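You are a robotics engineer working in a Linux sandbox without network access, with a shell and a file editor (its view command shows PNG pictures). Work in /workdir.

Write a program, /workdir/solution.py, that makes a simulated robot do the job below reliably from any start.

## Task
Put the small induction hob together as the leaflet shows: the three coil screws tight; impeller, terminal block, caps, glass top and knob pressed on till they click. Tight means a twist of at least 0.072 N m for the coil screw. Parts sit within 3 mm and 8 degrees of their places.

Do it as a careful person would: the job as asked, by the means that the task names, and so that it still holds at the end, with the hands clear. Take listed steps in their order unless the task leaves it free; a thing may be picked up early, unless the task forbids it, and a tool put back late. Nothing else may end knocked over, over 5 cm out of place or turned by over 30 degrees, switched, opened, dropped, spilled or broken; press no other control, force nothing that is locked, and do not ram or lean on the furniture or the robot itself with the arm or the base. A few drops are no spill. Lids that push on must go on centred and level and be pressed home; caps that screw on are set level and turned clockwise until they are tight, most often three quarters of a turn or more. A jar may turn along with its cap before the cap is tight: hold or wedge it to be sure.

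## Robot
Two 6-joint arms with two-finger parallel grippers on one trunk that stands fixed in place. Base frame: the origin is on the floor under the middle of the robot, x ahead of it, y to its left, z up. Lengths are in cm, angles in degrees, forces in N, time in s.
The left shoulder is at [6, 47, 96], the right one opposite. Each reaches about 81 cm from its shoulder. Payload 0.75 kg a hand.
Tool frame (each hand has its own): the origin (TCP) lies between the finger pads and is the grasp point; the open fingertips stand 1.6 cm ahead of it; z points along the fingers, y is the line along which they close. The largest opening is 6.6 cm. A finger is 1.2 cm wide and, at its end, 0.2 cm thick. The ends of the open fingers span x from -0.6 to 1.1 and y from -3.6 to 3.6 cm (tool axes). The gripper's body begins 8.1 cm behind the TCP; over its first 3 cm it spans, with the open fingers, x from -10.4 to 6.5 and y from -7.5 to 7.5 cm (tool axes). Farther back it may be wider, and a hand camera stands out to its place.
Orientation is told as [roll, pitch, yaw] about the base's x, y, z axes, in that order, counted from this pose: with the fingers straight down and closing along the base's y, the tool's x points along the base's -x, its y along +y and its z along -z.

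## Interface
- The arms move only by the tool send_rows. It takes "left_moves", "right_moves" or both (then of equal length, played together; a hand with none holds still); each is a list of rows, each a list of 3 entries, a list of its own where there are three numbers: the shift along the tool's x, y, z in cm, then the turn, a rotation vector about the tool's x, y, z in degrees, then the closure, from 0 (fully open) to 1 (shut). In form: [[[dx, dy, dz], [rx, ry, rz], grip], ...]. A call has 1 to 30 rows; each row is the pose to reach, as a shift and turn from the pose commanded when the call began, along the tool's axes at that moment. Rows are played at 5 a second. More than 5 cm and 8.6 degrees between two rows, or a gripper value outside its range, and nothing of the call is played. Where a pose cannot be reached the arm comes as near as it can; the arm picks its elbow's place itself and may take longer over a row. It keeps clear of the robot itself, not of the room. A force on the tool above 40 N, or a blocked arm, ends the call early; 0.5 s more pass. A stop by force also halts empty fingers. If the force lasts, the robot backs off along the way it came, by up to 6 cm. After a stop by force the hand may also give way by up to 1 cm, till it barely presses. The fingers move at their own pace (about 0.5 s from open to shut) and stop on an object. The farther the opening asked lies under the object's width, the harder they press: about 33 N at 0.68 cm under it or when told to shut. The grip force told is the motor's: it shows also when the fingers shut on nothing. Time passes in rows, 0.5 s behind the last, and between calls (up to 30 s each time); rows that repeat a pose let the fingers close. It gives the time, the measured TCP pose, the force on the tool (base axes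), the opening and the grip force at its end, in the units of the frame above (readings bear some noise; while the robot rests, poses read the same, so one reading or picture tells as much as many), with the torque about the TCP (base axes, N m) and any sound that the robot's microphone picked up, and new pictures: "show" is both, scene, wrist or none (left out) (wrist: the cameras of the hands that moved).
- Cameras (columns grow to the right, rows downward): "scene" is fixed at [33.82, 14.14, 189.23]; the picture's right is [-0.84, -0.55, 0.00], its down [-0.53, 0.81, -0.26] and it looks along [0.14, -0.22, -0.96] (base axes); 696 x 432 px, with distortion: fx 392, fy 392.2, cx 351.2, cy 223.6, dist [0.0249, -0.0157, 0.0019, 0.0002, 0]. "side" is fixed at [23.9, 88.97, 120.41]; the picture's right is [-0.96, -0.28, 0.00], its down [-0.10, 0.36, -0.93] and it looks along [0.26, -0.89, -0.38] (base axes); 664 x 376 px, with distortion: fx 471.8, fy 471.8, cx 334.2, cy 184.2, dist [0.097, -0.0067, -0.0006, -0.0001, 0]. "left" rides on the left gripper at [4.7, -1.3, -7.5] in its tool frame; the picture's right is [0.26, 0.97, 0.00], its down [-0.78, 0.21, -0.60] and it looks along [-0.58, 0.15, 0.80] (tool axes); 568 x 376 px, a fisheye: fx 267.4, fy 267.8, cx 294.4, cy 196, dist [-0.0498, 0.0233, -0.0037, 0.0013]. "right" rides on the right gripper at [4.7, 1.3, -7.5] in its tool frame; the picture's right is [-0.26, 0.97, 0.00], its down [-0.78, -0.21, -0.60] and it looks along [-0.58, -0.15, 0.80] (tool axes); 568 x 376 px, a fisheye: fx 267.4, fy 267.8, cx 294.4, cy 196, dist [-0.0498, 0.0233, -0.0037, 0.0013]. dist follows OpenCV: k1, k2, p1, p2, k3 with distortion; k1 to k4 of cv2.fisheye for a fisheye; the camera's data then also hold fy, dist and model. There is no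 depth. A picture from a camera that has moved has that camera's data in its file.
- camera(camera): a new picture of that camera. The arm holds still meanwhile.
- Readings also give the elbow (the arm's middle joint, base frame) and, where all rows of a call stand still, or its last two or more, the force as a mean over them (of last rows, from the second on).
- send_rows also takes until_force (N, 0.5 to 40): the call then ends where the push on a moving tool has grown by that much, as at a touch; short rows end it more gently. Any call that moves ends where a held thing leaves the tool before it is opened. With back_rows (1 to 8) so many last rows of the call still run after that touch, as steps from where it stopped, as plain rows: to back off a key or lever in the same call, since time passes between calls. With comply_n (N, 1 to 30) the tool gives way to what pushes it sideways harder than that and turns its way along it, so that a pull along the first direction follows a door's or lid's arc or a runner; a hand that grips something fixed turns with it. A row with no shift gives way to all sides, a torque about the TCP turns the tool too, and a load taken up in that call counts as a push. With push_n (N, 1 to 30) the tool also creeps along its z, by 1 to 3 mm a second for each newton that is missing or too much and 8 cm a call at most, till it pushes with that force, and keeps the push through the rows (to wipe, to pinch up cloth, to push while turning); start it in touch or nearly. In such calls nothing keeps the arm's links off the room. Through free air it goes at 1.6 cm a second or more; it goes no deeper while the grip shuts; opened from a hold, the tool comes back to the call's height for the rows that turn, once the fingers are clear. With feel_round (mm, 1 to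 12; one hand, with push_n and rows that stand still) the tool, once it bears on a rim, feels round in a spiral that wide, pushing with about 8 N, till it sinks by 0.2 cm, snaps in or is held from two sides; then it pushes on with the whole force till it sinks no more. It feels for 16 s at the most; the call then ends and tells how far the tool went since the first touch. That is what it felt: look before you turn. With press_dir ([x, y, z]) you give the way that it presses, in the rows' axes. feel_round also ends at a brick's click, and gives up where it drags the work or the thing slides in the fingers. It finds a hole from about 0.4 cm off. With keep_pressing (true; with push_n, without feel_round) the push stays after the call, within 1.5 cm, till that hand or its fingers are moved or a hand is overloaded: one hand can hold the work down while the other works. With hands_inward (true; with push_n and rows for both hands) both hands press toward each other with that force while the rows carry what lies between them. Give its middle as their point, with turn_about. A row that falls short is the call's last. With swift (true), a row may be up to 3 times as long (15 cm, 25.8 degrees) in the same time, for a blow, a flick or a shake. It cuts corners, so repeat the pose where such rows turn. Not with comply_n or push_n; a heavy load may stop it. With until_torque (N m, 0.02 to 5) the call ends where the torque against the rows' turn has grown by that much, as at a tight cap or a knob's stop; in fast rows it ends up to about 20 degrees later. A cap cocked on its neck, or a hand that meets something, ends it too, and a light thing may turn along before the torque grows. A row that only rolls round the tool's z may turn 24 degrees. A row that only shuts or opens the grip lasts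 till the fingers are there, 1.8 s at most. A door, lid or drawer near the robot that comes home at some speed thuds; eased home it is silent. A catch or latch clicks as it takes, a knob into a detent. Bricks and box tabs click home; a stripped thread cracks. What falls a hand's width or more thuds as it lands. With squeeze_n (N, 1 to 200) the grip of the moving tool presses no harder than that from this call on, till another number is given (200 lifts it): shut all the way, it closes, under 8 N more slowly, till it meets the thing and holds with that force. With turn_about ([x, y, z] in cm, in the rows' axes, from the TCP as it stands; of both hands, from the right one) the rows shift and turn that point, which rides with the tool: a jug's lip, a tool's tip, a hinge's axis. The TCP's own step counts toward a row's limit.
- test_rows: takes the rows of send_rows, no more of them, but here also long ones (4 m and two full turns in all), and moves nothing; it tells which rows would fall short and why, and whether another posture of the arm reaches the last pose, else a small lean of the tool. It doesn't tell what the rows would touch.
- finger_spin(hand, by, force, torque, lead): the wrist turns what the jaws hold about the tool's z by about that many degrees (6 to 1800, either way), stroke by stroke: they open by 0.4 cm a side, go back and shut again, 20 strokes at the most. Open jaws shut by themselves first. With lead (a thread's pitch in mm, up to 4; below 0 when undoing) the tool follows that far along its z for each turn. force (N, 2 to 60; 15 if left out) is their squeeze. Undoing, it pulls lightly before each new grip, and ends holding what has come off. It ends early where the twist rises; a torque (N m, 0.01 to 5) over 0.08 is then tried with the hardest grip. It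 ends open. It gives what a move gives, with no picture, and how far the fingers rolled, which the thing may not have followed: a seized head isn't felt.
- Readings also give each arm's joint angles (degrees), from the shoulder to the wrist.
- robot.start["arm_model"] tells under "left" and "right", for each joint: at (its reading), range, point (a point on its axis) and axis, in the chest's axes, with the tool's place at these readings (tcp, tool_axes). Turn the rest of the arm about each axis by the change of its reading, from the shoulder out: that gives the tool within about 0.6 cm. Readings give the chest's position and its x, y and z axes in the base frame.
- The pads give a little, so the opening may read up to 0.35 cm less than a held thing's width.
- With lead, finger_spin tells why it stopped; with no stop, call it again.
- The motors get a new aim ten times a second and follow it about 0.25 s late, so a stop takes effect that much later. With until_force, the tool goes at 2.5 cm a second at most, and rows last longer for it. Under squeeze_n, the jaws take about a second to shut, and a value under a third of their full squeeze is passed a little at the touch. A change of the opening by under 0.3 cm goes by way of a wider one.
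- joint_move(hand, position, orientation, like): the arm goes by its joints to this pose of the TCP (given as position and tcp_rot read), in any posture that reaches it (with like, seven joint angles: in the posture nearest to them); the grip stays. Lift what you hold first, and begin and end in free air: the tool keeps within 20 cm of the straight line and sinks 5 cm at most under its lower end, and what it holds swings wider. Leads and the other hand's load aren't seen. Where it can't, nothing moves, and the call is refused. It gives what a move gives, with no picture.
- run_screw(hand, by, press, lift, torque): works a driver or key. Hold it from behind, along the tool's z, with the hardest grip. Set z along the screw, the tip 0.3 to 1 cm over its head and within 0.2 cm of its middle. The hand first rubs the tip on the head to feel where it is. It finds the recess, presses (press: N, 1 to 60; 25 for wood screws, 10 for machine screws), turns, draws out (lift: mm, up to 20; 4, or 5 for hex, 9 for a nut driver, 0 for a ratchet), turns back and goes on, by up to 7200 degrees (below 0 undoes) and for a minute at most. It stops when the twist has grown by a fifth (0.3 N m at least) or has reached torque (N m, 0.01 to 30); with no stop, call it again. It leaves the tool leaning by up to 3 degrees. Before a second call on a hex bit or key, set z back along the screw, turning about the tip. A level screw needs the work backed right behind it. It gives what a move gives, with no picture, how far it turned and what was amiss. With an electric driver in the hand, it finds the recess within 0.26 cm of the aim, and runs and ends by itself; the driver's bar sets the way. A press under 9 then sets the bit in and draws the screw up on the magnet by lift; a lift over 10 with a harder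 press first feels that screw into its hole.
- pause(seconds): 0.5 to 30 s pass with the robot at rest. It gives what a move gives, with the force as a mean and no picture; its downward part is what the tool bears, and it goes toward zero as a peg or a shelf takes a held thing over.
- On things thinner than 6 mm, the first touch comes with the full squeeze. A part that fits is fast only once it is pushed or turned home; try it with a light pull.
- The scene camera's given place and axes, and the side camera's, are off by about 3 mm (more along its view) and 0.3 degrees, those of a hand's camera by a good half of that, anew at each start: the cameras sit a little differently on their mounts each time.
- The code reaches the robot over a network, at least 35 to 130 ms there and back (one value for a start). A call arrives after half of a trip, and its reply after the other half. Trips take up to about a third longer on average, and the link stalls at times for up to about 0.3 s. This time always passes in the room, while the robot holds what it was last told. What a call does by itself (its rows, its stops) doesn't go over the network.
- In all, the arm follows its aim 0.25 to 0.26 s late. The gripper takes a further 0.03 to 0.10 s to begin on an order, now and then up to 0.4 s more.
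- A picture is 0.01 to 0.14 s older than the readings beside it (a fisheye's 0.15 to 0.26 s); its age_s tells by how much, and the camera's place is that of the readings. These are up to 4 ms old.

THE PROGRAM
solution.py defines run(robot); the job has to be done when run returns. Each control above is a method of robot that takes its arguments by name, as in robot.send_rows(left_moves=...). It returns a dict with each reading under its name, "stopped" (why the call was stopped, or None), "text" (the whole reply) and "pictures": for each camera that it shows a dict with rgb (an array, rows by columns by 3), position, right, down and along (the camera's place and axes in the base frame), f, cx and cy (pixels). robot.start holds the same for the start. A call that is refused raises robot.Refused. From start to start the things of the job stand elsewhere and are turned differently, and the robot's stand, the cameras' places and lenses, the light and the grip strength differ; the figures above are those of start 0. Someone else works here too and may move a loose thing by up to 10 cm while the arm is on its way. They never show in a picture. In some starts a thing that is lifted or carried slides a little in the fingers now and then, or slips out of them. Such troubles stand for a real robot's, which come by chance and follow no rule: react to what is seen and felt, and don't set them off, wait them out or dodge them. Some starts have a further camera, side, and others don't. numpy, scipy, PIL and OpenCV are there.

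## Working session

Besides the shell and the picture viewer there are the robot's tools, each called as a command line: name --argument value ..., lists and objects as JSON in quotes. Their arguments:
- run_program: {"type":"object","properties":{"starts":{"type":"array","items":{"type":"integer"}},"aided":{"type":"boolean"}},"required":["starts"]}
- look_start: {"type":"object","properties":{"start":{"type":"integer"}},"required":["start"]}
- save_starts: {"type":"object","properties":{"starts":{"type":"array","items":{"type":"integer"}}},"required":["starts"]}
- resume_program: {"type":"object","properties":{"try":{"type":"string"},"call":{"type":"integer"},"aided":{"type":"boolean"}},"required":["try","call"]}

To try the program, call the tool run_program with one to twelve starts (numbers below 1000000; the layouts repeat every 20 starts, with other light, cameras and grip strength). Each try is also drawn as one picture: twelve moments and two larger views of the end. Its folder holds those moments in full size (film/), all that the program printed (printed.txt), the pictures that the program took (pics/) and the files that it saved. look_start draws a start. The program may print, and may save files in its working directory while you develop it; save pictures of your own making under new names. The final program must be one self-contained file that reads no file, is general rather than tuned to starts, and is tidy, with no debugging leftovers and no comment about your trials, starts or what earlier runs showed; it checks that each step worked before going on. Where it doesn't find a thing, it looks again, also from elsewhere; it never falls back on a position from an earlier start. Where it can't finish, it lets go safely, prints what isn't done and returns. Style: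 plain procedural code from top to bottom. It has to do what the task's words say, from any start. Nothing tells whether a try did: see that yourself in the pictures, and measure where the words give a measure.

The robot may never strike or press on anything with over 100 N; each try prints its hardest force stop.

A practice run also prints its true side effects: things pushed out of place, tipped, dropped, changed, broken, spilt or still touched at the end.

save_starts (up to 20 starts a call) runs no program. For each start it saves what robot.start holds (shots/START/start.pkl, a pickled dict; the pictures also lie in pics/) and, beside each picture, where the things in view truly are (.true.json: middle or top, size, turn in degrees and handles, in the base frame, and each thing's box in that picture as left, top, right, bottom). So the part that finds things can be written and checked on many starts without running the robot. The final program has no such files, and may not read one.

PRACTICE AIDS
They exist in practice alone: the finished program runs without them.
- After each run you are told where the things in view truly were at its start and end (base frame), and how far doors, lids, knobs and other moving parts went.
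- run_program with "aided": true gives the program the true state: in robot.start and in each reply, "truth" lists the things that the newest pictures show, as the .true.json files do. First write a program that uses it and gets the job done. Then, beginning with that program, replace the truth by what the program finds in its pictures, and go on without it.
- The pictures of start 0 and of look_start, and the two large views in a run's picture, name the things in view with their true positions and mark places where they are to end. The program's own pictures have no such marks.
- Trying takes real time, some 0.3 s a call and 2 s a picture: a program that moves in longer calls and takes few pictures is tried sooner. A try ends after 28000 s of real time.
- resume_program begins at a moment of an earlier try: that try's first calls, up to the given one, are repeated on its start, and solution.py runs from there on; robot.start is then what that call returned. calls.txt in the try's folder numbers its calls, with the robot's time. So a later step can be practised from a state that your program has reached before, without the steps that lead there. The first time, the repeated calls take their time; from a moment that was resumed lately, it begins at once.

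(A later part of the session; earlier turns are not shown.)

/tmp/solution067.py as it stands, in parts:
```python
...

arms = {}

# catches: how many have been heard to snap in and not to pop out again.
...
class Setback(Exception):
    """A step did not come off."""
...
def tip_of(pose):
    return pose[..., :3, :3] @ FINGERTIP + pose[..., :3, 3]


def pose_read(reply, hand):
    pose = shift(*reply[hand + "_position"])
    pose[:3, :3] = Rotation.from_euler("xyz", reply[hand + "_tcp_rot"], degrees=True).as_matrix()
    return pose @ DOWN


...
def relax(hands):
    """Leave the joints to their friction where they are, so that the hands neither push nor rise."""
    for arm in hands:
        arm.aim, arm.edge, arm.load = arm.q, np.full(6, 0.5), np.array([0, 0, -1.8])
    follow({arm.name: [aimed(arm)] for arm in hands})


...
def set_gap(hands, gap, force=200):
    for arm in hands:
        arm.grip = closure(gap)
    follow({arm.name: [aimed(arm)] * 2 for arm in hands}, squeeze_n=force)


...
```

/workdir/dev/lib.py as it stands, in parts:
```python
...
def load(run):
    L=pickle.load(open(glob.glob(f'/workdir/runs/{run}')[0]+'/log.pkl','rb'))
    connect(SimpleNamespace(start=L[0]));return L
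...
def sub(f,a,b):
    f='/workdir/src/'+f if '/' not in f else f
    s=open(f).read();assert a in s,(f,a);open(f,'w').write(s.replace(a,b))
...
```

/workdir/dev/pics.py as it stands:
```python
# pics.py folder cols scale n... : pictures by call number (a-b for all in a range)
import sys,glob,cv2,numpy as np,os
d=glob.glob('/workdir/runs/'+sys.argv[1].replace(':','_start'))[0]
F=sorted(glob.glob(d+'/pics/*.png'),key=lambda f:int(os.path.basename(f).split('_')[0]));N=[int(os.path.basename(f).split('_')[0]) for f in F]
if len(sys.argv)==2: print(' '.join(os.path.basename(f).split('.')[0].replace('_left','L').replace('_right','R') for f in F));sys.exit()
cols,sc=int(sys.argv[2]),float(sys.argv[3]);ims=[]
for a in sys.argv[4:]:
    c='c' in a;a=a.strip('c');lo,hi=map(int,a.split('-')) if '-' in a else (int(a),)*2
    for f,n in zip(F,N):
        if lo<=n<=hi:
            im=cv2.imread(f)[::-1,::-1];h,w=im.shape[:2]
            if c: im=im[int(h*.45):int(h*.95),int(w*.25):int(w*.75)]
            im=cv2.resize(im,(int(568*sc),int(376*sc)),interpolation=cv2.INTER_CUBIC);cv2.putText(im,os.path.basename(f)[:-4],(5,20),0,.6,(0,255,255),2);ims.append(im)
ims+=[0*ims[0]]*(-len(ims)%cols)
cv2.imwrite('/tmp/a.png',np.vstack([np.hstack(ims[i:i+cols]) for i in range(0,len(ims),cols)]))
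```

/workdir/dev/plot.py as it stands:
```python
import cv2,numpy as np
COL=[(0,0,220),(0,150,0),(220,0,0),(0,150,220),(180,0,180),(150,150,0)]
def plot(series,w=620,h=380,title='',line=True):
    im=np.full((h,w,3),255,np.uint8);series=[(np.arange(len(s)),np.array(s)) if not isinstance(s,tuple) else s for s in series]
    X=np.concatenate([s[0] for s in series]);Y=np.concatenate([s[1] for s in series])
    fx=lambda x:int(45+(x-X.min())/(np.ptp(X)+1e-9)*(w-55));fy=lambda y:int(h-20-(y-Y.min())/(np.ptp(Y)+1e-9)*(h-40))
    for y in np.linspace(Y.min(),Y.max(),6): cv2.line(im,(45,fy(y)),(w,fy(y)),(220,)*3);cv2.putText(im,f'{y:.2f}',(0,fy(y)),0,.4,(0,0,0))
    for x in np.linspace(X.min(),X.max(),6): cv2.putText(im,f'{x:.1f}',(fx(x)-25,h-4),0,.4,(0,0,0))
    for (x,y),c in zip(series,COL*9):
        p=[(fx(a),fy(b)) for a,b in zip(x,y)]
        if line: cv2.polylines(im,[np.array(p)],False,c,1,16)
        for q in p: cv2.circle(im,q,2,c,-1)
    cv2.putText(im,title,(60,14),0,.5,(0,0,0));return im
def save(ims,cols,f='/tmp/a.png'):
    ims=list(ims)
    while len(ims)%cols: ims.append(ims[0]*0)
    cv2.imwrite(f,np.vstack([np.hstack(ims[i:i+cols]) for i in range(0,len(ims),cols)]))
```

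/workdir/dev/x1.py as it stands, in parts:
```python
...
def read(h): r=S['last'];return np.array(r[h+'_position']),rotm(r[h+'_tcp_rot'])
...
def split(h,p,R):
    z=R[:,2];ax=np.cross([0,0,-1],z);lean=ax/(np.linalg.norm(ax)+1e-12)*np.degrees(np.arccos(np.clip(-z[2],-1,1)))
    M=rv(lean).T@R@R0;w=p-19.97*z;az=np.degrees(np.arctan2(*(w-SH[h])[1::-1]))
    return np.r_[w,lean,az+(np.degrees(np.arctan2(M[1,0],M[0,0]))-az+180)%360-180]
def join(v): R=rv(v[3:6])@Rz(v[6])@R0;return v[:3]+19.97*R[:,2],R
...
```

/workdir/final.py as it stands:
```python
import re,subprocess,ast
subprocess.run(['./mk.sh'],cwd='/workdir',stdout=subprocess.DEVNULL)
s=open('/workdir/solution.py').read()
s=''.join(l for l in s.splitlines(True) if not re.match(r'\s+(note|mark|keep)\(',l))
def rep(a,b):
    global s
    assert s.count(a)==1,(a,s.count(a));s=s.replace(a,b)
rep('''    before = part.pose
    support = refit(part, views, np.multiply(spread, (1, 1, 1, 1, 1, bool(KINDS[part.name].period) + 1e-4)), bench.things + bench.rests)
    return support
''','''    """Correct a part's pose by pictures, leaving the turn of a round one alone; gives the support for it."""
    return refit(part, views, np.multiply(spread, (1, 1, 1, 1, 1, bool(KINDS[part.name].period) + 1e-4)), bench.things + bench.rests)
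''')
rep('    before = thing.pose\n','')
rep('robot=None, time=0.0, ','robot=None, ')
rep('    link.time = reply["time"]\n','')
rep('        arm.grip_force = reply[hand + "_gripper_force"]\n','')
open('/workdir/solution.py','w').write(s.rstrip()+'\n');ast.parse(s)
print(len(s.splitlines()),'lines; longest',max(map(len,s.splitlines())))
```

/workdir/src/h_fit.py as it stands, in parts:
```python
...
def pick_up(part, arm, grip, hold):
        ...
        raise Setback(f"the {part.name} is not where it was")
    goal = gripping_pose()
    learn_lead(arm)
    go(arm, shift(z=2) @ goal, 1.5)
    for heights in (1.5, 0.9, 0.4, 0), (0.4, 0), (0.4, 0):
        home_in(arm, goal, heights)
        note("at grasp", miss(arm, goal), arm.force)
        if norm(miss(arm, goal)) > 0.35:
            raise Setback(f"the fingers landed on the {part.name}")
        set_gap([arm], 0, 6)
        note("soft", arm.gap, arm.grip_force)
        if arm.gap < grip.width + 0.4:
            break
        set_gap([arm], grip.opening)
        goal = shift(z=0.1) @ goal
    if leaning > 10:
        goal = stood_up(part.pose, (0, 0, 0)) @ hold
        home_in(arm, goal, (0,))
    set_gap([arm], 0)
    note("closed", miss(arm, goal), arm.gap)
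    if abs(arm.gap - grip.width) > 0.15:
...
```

```bash
cd /workdir; grep -v " slide \| confirm \| room \|find \(glass\|base\|knob\|screwd\|sensor\|heat\)" runs/069_start58/notes.txt | cut -c1-175
```

```text
834 c562 v-1 TEST 11 lose
834 c562 v-1 ---- cap left 0 0.0
840 c564 v0 refit cap 0.92 [ 0. -0.01 -0. 0. -0. 0. ]
845 c569 v0 at grasp [ 0.02 -0.01 0.01] [-2.5 0.3 2.3]
846 c570 v0 soft 1.1 11.2
848 c571 v0 closed [ 0.09 -0.08 0.01] 1.06
856 c575 v1 in hand 0.68 [-0.01 0.02 -0. 0.01 0.05 0. ] [0.68 0.56]
858 c577 v2 in hand 0.85 [-0.01 0.01 0. 0.01 0.14 0. ] [0.85 0.73]
867 c588 v2 lowered 2.33 [ 0.02 -0.01 0.11] [-8.7 9.5 7.2]
872 c593 v2 SETBACK test lose 
928 c628 v14 board [ 0.02 -0.01 -0. 0. 0. 0.01]
946 c637 v18 stray cap [0.84 0.84 0.84 0.84 0.84 0.83 0. ] [44.07 10.86 76.96 -2.55 -2.19 0. ]
946 c637 v18 find coil [0.83 0.62] [ 63.97 -25.41 76.13] [ 63.97 -25.41 76.14]
946 c637 v18 find spring [0.85 0.77 0.49] [ 52.51 -34.46 75.13] [ 52.53 -38.99 75.13] [ 41.1 -31.94 75.13]
946 c637 v18 find screw [0.81 0.74 0.7 0.18] [ 40.49 -25.53 75.13] [ 40.44 -21.53 75.13] [ 40.43 -17.55 75.13] [40.39 4.04 75.13]
946 c637 v18 ---- cap left 0 0.04
966 c639 v19 refit cap 0.83 [ 0.02 0.02 0. 0. -0. 0. ]
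970 c644 v19 at grasp [ 0.04 -0.05 -0.05] [-2.6 2. 1.4]
972 c645 v19 soft 1.1 11.2
973 c646 v19 closed [ 0.07 -0.05 -0.08] 1.06
979 c650 v20 in hand 0.67 [-0.05 0.01 -0. 0.01 -0.09 0. ] [0.67 0.54]
982 c652 v21 in hand 0.78 [-0.01 0.01 0. 0. -0.11 0. ] [0.78 0.66]
989 c661 v21 lowered 1.53 [ 0.08 -0.04 0.13] [-7.9 8. 5.8]
989 c662 v21 >> heard: snap
990 c662 v21 press 8 [44.09 10.84 77.04] [-0.3 0.4 14.6] 1
990 c662 v21 seated [ 0.05 -0.03 -0.02]
995 c666 v21 TEST 12 unseen
995 c666 v21 stations [54. -1. 90.] [54. -1. 90.] [54. -1. 90.] [54. -1. 90.] [ 54. -4. -90.] [ 54. -4. -90.] [ 56. 11. -180.] [ 56. 11. -180.] [54. 9. 91.] [ 57. -7. -180.] [
1022 c683 v23 ---- spring right 0 0.0
1031 c686 v24 refit spring 0.76 [ 0.01 -0.04 -0. 0. -0. 0. ]
1037 c692 v24 at grasp [-0.03 -0.04 -0.06] [-4. -1. 1.5]
1038 c693 v24 soft 1.14 13.1
1039 c694 v24 closed [-0.11 0.01 -0.14] 1.1
1047 c698 v25 in hand 0.78 [-0.01 -0.02 -0.01 -0.03 -0.07 0. ] [0.78 0.67]
1049 c700 v26 in hand 0.79 [-0.01 -0. 0. -0.01 -0.04 0. ] [0.79 0.67]
1058 c711 v26 lowered 3.57 [0.1 0.05 0.04] [-5.3 -4. 5.8]
1062 c712 v26 seated [0.13 0.05 0.03]
1068 c717 v27 refit spring 0.85 [ 0.04 -0.08 0.04 0.96 0.12 0. ]
1068 c717 v27 sits 0.95 [ 0.04 -0.08 0.04 0.96 0.12 0. ]
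1068 c717 v27 SETBACK test unseen 
1124 c752 v39 board [-0.01 -0.03 -0. 0. 0. -0.01]
1137 c760 v43 stray spring [0.78 0.78 0.78 0.78 0.58 0.56 0. ] [ 48.59 -13.14 79.29 1.24 -2.37 -0.01]
1137 c760 v43 find coil [0.84 0.64] [ 63.98 -25.4 76.13] [ 63.98 -25.4 76.12]
1137 c760 v43 find spring [0.83 0.32] [ 52.53 -38.97 75.13] [40.14 -7.31 75.13]
1137 c760 v43 find screw [0.8 0.79 0.7 0.17] [ 40.45 -21.52 75.13] [ 40.48 -25.53 75.14] [ 40.45 -17.51 75.13] [69.87 1.23 75.13]
1137 c760 v43 ---- spring right 0 0.01
1163 c762 v44 refit spring 0.82 [ 0.03 -0.02 -0. 0. -0. -0. ]
1168 c767 v44 at grasp [ 0.01 0.02 -0.04] [-6.3 -4.9 0. ]
1170 c768 v44 soft 1.18 12.0
1171 c769 v44 closed [ 0.11 0.12 -0.03] 1.1
1176 c773 v45 in hand 0.79 [ 0.03 -0. -0.01 0.01 0.02 -0. ] [0.79 0.68]
1179 c775 v46 in hand 0.8 [ 0. -0. -0.01 0.02 -0.03 -0. ] [0.8 0.66]
1187 c785 v46 lowered 3.34 [0.02 0.01 0.01] [-6.3 -4.2 6.6]
1191 c786 v46 seated [0.1 0.02 0.02]
1196 c791 v47 refit spring 0.82 [-0. -0.04 0. 0.65 -0.49 -0. ]
1196 c791 v47 sits 0.92 [-0. -0.04 0. 0.65 -0.49 -0. ]
1196 c791 v47 TEST 14 unseen
1196 c791 v47 stations [54. -1. 89.] [54. -1. 89.] [ 54. -4. -90.] [ 54. -4. -90.] [ 56. 11. -180.] [ 56. 11. -180.] [54. 9. 90.] [54. -4. 90.] [54. -4. 90.]
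1196 c791 v47 ---- coil right 35 4.15
1205 c793 v48 refit coil 0.79 [-0.01 0.01 0.03 -0. -0. 0.01]
1211 c799 v48 at grasp [-0.02 -0.04 -0.01] [-3.2 -3.1 1.5]
1213 c800 v48 soft 3.0 6.7
1214 c801 v48 closed [-0.06 -0.07 -0.13] 2.96
1224 c806 v49 in hand 0.77 [ 0. -0.02 0. -0.32 0.22 -0.03] [0.77 0.64]
1226 c808 v50 in hand 0.77 [ 0. 0. -0. -0.1 0.02 -0.02] [0.77 0.64]
1234 c817 v50 lowered 2.77 [ 0.08 -0.13 0.02] [-13.3 -11.6 7.8]
1238 c818 v50 seated [ 0.07 -0.15 0.01]
1243 c823 v51 refit coil 0.8 [-0.1 -0.04 0.08 -0.08 -0.43 0.39]
1243 c823 v51 sits 0.9 [-0.1 -0.04 0.08 -0.08 -0.43 0.39]
1243 c823 v51 SETBACK test unseen 
1298 c858 v63 board [ 0. 0.01 -0. 0. 0. -0. ]
1316 c867 v67 stray coil [0.73 0.73 0.73 0.65 0.65 0.65 0. ] [54.27 0.96 78.71 0.01 0.35 89. ]
1316 c867 v67 find spring [0.84 0.35] [ 52.52 -38.96 75.13] [ 40.39 -21.54 75.13]
1316 c867 v67 find screw [0.78 0.78 0.68 0.13] [ 40.48 -25.52 75.14] [ 40.45 -21.48 75.13] [ 40.39 -17.67 75.13] [70.06 4.53 75.13]
1316 c867 v67 ---- coil left 30 3.4
1340 c869 v68 refit coil 0.68 [ 0.05 0.04 0.03 -0. -0. 0. ]
1347 c877 v68 at grasp [-0.04 0.06 -0.07] [-7.1 5.9 1.5]
1348 c878 v68 soft 2.89 8.2
1349 c879 v68 closed [-0.03 -0.02 -0.06] 2.89
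1355 c883 v69 in hand 0.66 [-0.02 0.01 -0.09 -0.28 -1.33 -0.13] [0.66 0.54]
1358 c885 v70 in hand 0.66 [ 0. 0.01 0. -0.09 -0. -0.04] [0.66 0.54]
1367 c896 v70 lowered 3.25 [ 0.07 -0.05 0.05] [-2.1 0.9 6.4]
1371 c897 v70 seated [ 0.08 -0.09 0.04]
1376 c902 v71 refit coil 0.7 [-0.06 0.02 0.05 -0.2 0. 0.03]
1376 c902 v71 sits 0.8 [-0.06 0.02 0.05 -0.2 0. 0.03]
1376 c902 v71 TEST 15 doubt
1376 c902 v71 stations [54. -1. 89.] [ 54. -4. -90.] [ 54. -4. -90.] [ 56. 11. -180.] [ 56. 11. -180.] [53. 9. 90.] [ 56. -7. -180.] [ 56. -7. -180.]
1376 c902 v71 ---- screw right 14 0.61
1389 c905 v72 refit screw 0.8 [ 0.15 0.21 0. -0. 0. 0. ]
1394 c911 v72 at grasp [-0.01 -0.04 -0.06] [-1.6 -2.6 0.1]
1396 c912 v72 soft 0.8 22.0
1396 c913 v72 closed [-0.16 -0.01 -0.15] 0.8
1404 c917 v73 in hand 0.67 [-0.06 -0.02 -0.02 0.03 0.32 -0. ] [0.55 0.55 0.67 0.63 0.54]
1406 c919 v74 in hand 0.69 [-0. -0.01 -0. 0.02 0.1 -0. ] [0.53 0.62 0.69 0.57 0.5 ]
1416 c930 v74 lowered 1.98 [0.05 0.02 0.06] [-2.2 -3.4 5.8]
1420 c931 v74 seated [0.04 0.01 0.02]
1425 c936 v75 refit screw 0.87 [ 0.01 -0.01 0.03 0.11 -0.02 0. ]
1425 c936 v75 sits 0.97 [ 0.01 -0.01 0.03 0.11 -0.02 0. ]
1425 c936 v75 DOUBT
1429 c938 v76 refit screw 0.79 [-0.03 0.01 0. -0. -0. 0. ]
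1434 c944 v76 at grasp [-0.01 -0.06 0. ] [ 3.3 3.9 -3.3]
1436 c945 v76 soft 0.76 20.7
1437 c946 v76 closed [-0. 0.03 0.17] 0.76
1442 c951 v77 refit screw 0.88 [ 0.03 -0.05 0.08 0.31 0.11 -0. ]
1442 c951 v77 sits 0.98 [ 0.03 -0.05 0.08 0.31 0.11 -0. ]
1442 c951 v77 TEST 16 unseen
1541 c1016 v83 ---- screw right 8 0.2
1550 c1019 v84 refit screw 0.77 [ 0.1 -0.06 0. 0. 0. -0. ]
1554 c1024 v84 at grasp [ 0.01 0.02 -0.04] [-1.5 -1.5 2.3]
1556 c1025 v84 soft 0.8 19.7
1557 c1026 v84 closed [ 0.01 0.06 -0.06] 0.8
1564 c1030 v85 in hand 0.72 [-0.04 -0.01 -0.01 -0.03 -0.55 0. ] [0.55 0.64 0.72 0.56 0.42]
1567 c1032 v86 in hand 0.66 [ 0. -0.01 -0.01 -0.03 -0.15 0. ] [0.57 0.66 0.66 0.52 0.39]
1575 c1042 v86 lowered 1.59 [ 0.05 -0.01 -0.03] [-10.4 -7.1 5.6]
1579 c1043 v86 seated [ 0.05 -0.01 -0.06]
1584 c1048 v87 refit screw 0.79 [ 0.03 0.01 0.01 -0.12 0.16 0. ]
1584 c1048 v87 sits 0.89 [ 0.03 0.01 0.01 -0.12 0.16 0. ]
1584 c1048 v87 SETBACK test unseen 
1641 c1083 v99 board [ 0.02 0.01 -0. 0. 0. -0. ]
1654 c1091 v103 stray screw [0.76 0.75 0.72 0.68 0.68 0.68 0.68 0.41 0.4 0.4 0.32 0.29 0. ] [ 54.08 -14.92 78.92 9.1 -13.52 0.11]
1654 c1091 v103 find spring [0.79 0.29] [ 52.54 -38.94 75.13] [40.07 -7.32 75.13]
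1654 c1091 v103 find screw [0.81 0.19] [ 40.51 -25.52 75.14] [ 40.41 -17.45 75.13]
1654 c1091 v103 ---- screw right 8 0.2
1677 c1093 v104 refit screw 0.73 [ 0.04 0.01 0. -0. 0. -0. ]
1682 c1099 v104 at grasp [-0. -0.02 -0.06] [ 1.3 0.2 -3.5]
1683 c1100 v104 soft 0.76 4.5
1683 c1101 v104 >> stopped in row 1 (right hand): the held thing left the tool; the commanded pose is now the measured one
1684 c1101 v104 SETBACK stopped in row 1 (right hand): the held thing left the tool; the commanded pose is now the measured one 
1741 c1137 v116 board [-0.01 0.01 -0. 0. 0. -0.01]
1754 c1145 v120 stray screw [0.73 0.72 0.72 0.69 0.34 0.27 0. ] [ 53.98 -15. 78.84 3.72 -4.7 0.02]
1754 c1145 v120 find spring [0.77 0.38] [ 52.55 -38.95 75.13] [50.96 24.85 75.13]
1754 c1145 v120 find screw [0.77 0.2 ] [ 40.51 -25.51 75.13] [40.41 4.02 75.13]
1754 c1145 v120 ---- screw right 8 0.2
1776 c1147 v121 refit screw 0.71 [ 0.02 -0. 0. -0. 0. -0. ]
1782 c1154 v121 at grasp [0.03 0.04 0.11] [ 3.7 3.5 -3.5]
1784 c1155 v121 soft 0.8 8.4
1785 c1156 v121 closed [0.08 0.09 0.3 ] 0.8
1785 c1157 v121 >> stopped in row 1 (right hand): the held thing left the tool; the commanded pose is now the measured one
1786 c1157 v121 SETBACK stopped in row 1 (right hand): the held thing left the tool; the commanded pose is now the measured one 
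```

```bash
cd /workdir && python - <<'E'
import glob,re,numpy as np,collections
np.set_printoptions(precision=2,suppress=True,linewidth=200)
D=collections.defaultdict(list)
for f in glob.glob('runs/06[56]_*/notes.txt'):
    name=None;g=None
    for l in open(f):
        w=l.split(' ',3)[3]
        if w.startswith('----'): name=' '.join(w.split()[1:-3])
        v=[np.array(x.split(),float) for x in re.findall(r'\[([-\d. e]+)\]',w)]
        if w.startswith('at grasp'): g=v
        if w.startswith('closed'): D[name].append([g[0][2],g[1][2],v[0][2],float(w.split()[-1])]);cur=D[name][-1]
        if w.startswith('in hand') and len(cur)==4: cur+=[float(w.split()[2]),v[0][2],v[0][4]]
for k,v in D.items():
    v=np.array([x for x in v if len(x)==7]);print(k,len(v),'closed z pct',np.percentile(v[:,2],[0,10,50,90,100]),'n>.12',(v[:,2]>.12).sum(),'up',(v[:,1]<-1).sum())
v=np.array([x for x in D['screw'] if len(x)==7]);print(v[np.argsort(-v[:,2])][:12]);print(v[np.argsort(v[:,4])][:8])
E
python dev/pics.py 069:58 | cut -c1-900
```

```text
terminal block 12 closed z pct [-0.11 -0.07 -0.01  0.06  0.12] n>.12 0 up 2
fan frame 12 closed z pct [-0.14 -0.12  0.08  0.26  0.38] n>.12 6 up 3
air baffle 12 closed z pct [-0.15 -0.12 -0.03  0.04  0.25] n>.12 1 up 2
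impeller 12 closed z pct [-0.15 -0.13 -0.01  0.21  0.28] n>.12 2 up 3
power module 12 closed z pct [-0.08 -0.07 -0.03  0.17  0.56] n>.12 3 up 4
key strip 12 closed z pct [-0.09 -0.07 -0.04  0.2   0.35] n>.12 2 up 2
cap 48 closed z pct [-0.19 -0.1  -0.03  0.09  0.24] n>.12 3 up 14
spring 24 closed z pct [-0.18 -0.15 -0.03  0.16  0.22] n>.12 5 up 10
coil 12 closed z pct [-0.22 -0.1  -0.03  0.07  0.18] n>.12 1 up 1
screw 36 closed z pct [-0.18 -0.09  0.01  0.11  0.23] n>.12 3 up 13
sensor holder 11 closed z pct [-0.16 -0.14 -0.03  0.01  0.08] n>.12 0 up 1
heat sensor 11 closed z pct [-0.09 -0.06 -0.04  0.12  0.13] n>.12 1 up 2
613L 624L 626L 655L 657L 659L 661L 663L 665L 669R 671R 673R 675R 677R 679R 682L 684L 686L 688L 691L 702L 704L 721L 722R 739R 751R 753R 770R 783L 785L 787L 789L 791L 793L 796R 798R 800R 802R 804R 806R 809R 811R 813R 815R 817R 828R 830R 847R 849R 862R 864R 879R 892L 894L 896L 898L 900L 902L 905R 907R 909R 911R 913R 915R 918L 920L 922L 924L 927L 941L 943L 960L 964R 976R 978R 995R 997R 1010R 1013L 1014R 1040L 1041R 1061L 1062R 1080R 1091R 1093R 1109R 1121L 1123L 1125L 1127L 1129L 1131L 1135R 1137R 1139R 1141R 1143R 1145R 1147R 1149R 1151R 1153R 1155R 1176L 1178L 1181L 1183L 1185L 1187L 1190R 1192R 1194R 1196R 1198R 1200R 1202R 1204R 1206R 1208R 1210RTraceback (most recent call last):
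  File "<stdin>", line 14, in <module>
IndexError: too many indices for array: array is 1-dimensional, but 2 were indexed
```

```bash
cd /workdir && python - <<'E'
exec(open('dev/lib.py').read())
L=pickle.load(open('runs/069_start58/log.pkl','rb'))
for lo,hi in (939,950),(1094,1106),(1148,1162):
    for c in range(lo,hi):
        d=L[c-562];print(c,tip_of(pose_read(d,'right')),d['right_ft_force'],d['right_finger_gap'],d['kw'])
    print()
E
```

```text
939 [47.75 -2.91 81.7 ] [1.1, 0.3, 2.8] 1.48 {}
940 [47.97 -2.77 81.57] [1.4, 2.2, 1.5] 1.48 {}
941 [47.74 -2.87 80.89] [1.2, 1.1, 2.0] 1.48 {}
942 [47.75 -2.91 80.05] [2.2, 2.0, 1.7] 1.48 {}
943 [47.68 -3.   79.63] [-1.1, -1.1, 1.4] 1.48 {}
944 [47.75 -3.   79.75] [3.3, 3.9, -3.3] 1.48 {}
945 [47.77 -2.93 79.88] [4.4, 6.3, 0.3] 0.76 {'squeeze_n': 6}
946 [47.76 -2.92 79.91] [3.6, 4.3, 0.1] 0.76 {'squeeze_n': 200}
947 [47.73 -2.93 79.86] [4.4, 5.1, 2.0] 0.76 {}
948 [47.68 -2.93 79.86] [0.5, 0.1, -0.8] 1.56 {'squeeze_n': 200}
949 [47.71 -2.95 80.82] [3.3, 2.9, -2.5] 1.56 {}

1094 [ 54.35 -15.16  81.8 ] [1.3, 1.5, 2.9] 1.48 {}
1095 [ 54.49 -15.06  81.32] [0.1, -0.2, 1.2] 1.48 {}
1096 [ 54.35 -15.06  80.75] [-7.5, -3.7, 0.6] 1.48 {}
1097 [ 54.42 -15.05  80.37] [-1.4, -0.5, 1.4] 1.48 {}
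1098 [ 54.33 -15.22  79.65] [-7.4, -4.5, 1.6] 1.48 {}
1099 [ 54.37 -15.16  79.76] [1.3, 0.2, -3.5] 1.48 {}
1100 [ 54.47 -15.02  80.12] [6.7, 4.2, -0.2] 0.76 {'squeeze_n': 6}
1101 [ 54.6  -14.97  80.18] [0.2, -0.7, -0.5] 0.0 {}
1102 [ 54.6  -14.97  80.18] [-0.6, 0.2, 0.0] 0.0 {}
1103 [ 54.6  -14.97  80.18] [-0.3, 0.4, 0.5] 0.0 {'squeeze_n': 200}
1104 [ 54.6  -14.98  80.18] [-1.3, -0.7, -0.2] 0.0 {}
1105 [ 54.59 -14.98  80.17] [-1.4, -0.3, -1.2] 0.0 {}

1148 [ 54.29 -15.19  81.64] [-0.3, -0.6, 1.5] 1.48 {}
1149 [ 54.43 -15.11  81.4 ] [-3.3, -2.7, 1.4] 1.48 {}
1150 [ 54.42 -15.04  80.69] [-6.9, -2.9, 0.5] 1.48 {}
1151 [ 54.38 -15.14  80.12] [-6.3, -3.4, 1.3] 1.48 {}
1152 [ 54.45 -15.11  79.86] [-2.7, -1.3, 2.8] 1.48 {}
1153 [ 54.28 -15.22  79.58] [-7.6, -4.8, -0.2] 1.48 {}
1154 [ 54.41 -15.09  79.88] [3.7, 3.5, -3.5] 1.48 {}
1155 [ 54.44 -15.05  80.03] [1.1, 1.1, 0.1] 0.8 {'squeeze_n': 6}
1156 [ 54.46 -15.04  80.07] [1.9, 1.4, -0.3] 0.8 {'squeeze_n': 200}
1157 [ 54.6  -14.93  81.21] [1.2, 0.7, 1.0] 0.0 {}
1158 [ 54.6  -14.93  81.2 ] [1.1, 0.3, 0.4] 0.0 {}
1159 [ 54.59 -14.93  81.18] [0.4, 1.7, 1.6] 0.0 {'squeeze_n': 200}
1160 [ 54.59 -14.93  81.17] [1.5, 0.3, 1.6] 0.0 {}
1161 [ 54.6  -14.92  81.15] [1.7, 0.4, 0.6] 0.0 {}
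```

```bash
cd /workdir && python - <<'E'
exec(open('dev/lib.py').read())
sub('h_fit.py','''            raise Setback(f"the fingers landed on the {part.name}")
        set_gap([arm], 0, 6)
''','''            raise Setback(f"the fingers landed on the {part.name}")
        if arm.force[2] < RISING:
            relax([arm])
        set_gap([arm], 0, 6)
''')
sub('c_arm.py','''arms = {}
''','''# N: the upward force reads less than this while the joints are still lifting the hand.
RISING = -1.5

arms = {}
''')
E
python final.py && python dev/names.py solution.py | grep -v "unused local"; diff /tmp/solution067.py solution.py; cp solution.py /tmp/solution070.py; rm -rf /tmp/src070; cp -r src /tmp/src070; grep -n "note(\|mark(\|keep(\|open(\|pickle\|truth" solution.py
```

```text
2285 lines; longest 151
unused globals []
attrs never set ['feet', 'lean', 'opening', 'period', 'tint', 'tip', 'width', 'yaws']
276c276
< PALE, RED, WARM, ANY = (-5, 0, 5), (3, -3, 0), (3, 0, -3), None
---
> PALE, WIRY, RED, WARM, ANY = (-5, 0, 5), (-15, 0, 15), (3, -3, 0), (3, 0, -3), None
309c309
<     "spring": Kind(SPRING, 0, PALE, [Grip((0, 0, 0.6), None, 1.1, 1.9)]),
---
>     "spring": Kind(SPRING, 0, WIRY, [Grip((0, 0, 0.6), None, 1.1, 1.9)]),
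354a355,357
> # N: the upward force reads less than this while the joints are still lifting the hand.
> RISING = -1.5
> 
923c926
<     """A thing; a large one counts as stray once it may lie elsewhere than on the board."""
---
>     """A thing; it counts as stray once it may lie elsewhere than on the board."""
1102c1105
<     """The likeliest poses on the board for things of one kind; where they were last seen counts for something."""
---
>     """The likeliest poses on the board for things of one kind; what was last seen at a place counts for or against it."""
1111c1114,1115
<         familiar = 0.12 * np.any([norm(places - thing.pose[:3, 3], axis=-1) < 0.5 for thing in alike], axis=0)
---
>         familiar = sum((norm(places - thing.pose[:3, 3], axis=-1) < 0.5) * (0.12 if thing.name == name else -0.12)
>                        for thing in bench.things or alike)
1156c1160
<     fits = [(0.0, thing.pose)]
---
>     fits, reach = [(0.0, thing.pose)], min(2 * radius_of(thing.shape), 9)
1163c1167
<                 score, pose = best_match(thing.shape, framed, np.array([0, 0, height]), 9, yaws, cell)
---
>                 score, pose = best_match(thing.shape, framed, np.array([0, 0, height]), reach, yaws, cell)
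1296a1301,1305
> def in_base(thing):
>     """Whether a loose thing was last seen or held within the base's walls."""
>     return thing is not bench.base and room_for(BASE_PLAN, bench.base.pose[None], [thing])[0] < -1.5
> 
> 
1648a1658,1659
>         if arm.force[2] < RISING:
>             relax([arm])
1825a1837
>     """Take a part to its place; while it does not sit right, take it up there again or, failing that, look once more."""
1831,1832d1842
<         pick_up(part, arm, way.grip, hold)
<         arm.held = arm.held @ hold @ inv(way.put)
1833a1844,1845
>             pick_up(part, arm, way.grip, hold)
>             arm.held = arm.held @ hold @ inv(way.put)
1836c1848
<             if arm.gap > way.grip.width / 2:
---
>             if arm.held is not None and arm.gap > way.grip.width / 2:
1838c1850,1851
<             raise
---
>             if arm.held is not None or hold is way.take:
>                 raise
2191c2204
<     """Do one of the steps inside the base, which is first moved to suit it unless the part has fallen onto it."""
---
>     """Do one of the steps inside the base, which is first moved to suit it unless the part already lies in it."""
2196c2209
<     if room_for(BASE_PLAN, bench.base.pose[None], [next_of(name, bench.things)])[0] > -1.5:
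---
>     if not in_base(next_of(name, bench.things)):
2230c2243
<             thing.stray = thing.stray and find_stray(thing, look_round(thing))
---
>             thing.stray = (thing.stray or in_base(thing)) and find_stray(thing, look_round(thing))
2239c2252
<     for attempt in range(8):
---
>     for attempt in range(12):
```

```bash
cd /workdir && python - <<'E'
exec(open('dev/lib.py').read())
sub('h_fit.py','''        set_gap([arm], 0, 6)
''','''        set_gap([arm], 0, 6)
        arm.load = np.zeros(3)
''')
E
python final.py && python dev/names.py solution.py | grep -v "unused local"; cp solution.py /tmp/solution070.py; rm -rf /tmp/src070; cp -r src /tmp/src070; grep -n -A40 "^def pick_up" solution.py; df -h /workdir | tail -1
```

```text
2286 lines; longest 151
unused globals []
attrs never set ['feet', 'lean', 'opening', 'period', 'tint', 'tip', 'width', 'yaws']
1639:def pick_up(part, arm, grip, hold):
1640-    """Look closely where a part is, grip it, a little higher if the jaws meet its rest, and lift it;
1641-    a round one that leans is first drawn upright in a loose grip."""
1642-    leaning = not KINDS[part.name].period and tilt_of(part.pose)
1643-
1644-    def gripping_pose():
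1645-        return (stood_up(part.pose, grip.tip) if leaning else part.pose) @ hold
1646-
1647-    arm.grip = closure(grip.opening)
1648-    travel({arm.name: shift(z=3.5) @ gripping_pose()})
1649-    if refit_part(part, [look(arm)], FLAT) < 0.4:
1650-        raise Setback(f"the {part.name} is not where it was")
1651-    goal = gripping_pose()
1652-    learn_lead(arm)
1653-    go(arm, shift(z=2) @ goal, 1.5)
1654-    for heights in (1.5, 0.9, 0.4, 0), (0.4, 0), (0.4, 0):
1655-        home_in(arm, goal, heights)
1656-        if norm(miss(arm, goal)) > 0.35:
1657-            raise Setback(f"the fingers landed on the {part.name}")
1658-        if arm.force[2] < RISING:
1659-            relax([arm])
1660-        set_gap([arm], 0, 6)
1661-        arm.load = np.zeros(3)
1662-        if arm.gap < grip.width + 0.4:
1663-            break
1664-        set_gap([arm], grip.opening)
1665-        goal = shift(z=0.1) @ goal
1666-    if leaning > 10:
1667-        goal = stood_up(part.pose, (0, 0, 0)) @ hold
1668-        home_in(arm, goal, (0,))
1669-    set_gap([arm], 0)
1670-    if abs(arm.gap - grip.width) > 0.15:
1671-        raise Setback(f"the fingers missed the {part.name}")
1672-    arm.cargo, arm.held = part, shift(*-(miss(arm, goal) @ goal[:3, :3]) * (1, 0, 1)) @ inv(hold)
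1673-    arm.aim = arm.q
1674-    creep(arm, shift(z=0.8) @ arm.pose)
1675-    go(arm, shift(z=3) @ goal, 0.7)
1676-
1677-
1678-def see_in_hand(arm, part):
1679-    """Correct a held part's pose, as it can shift and swing between the pads; gives the view with the part masked."""
/dev/vda        252G   11G   71G  14% /
```

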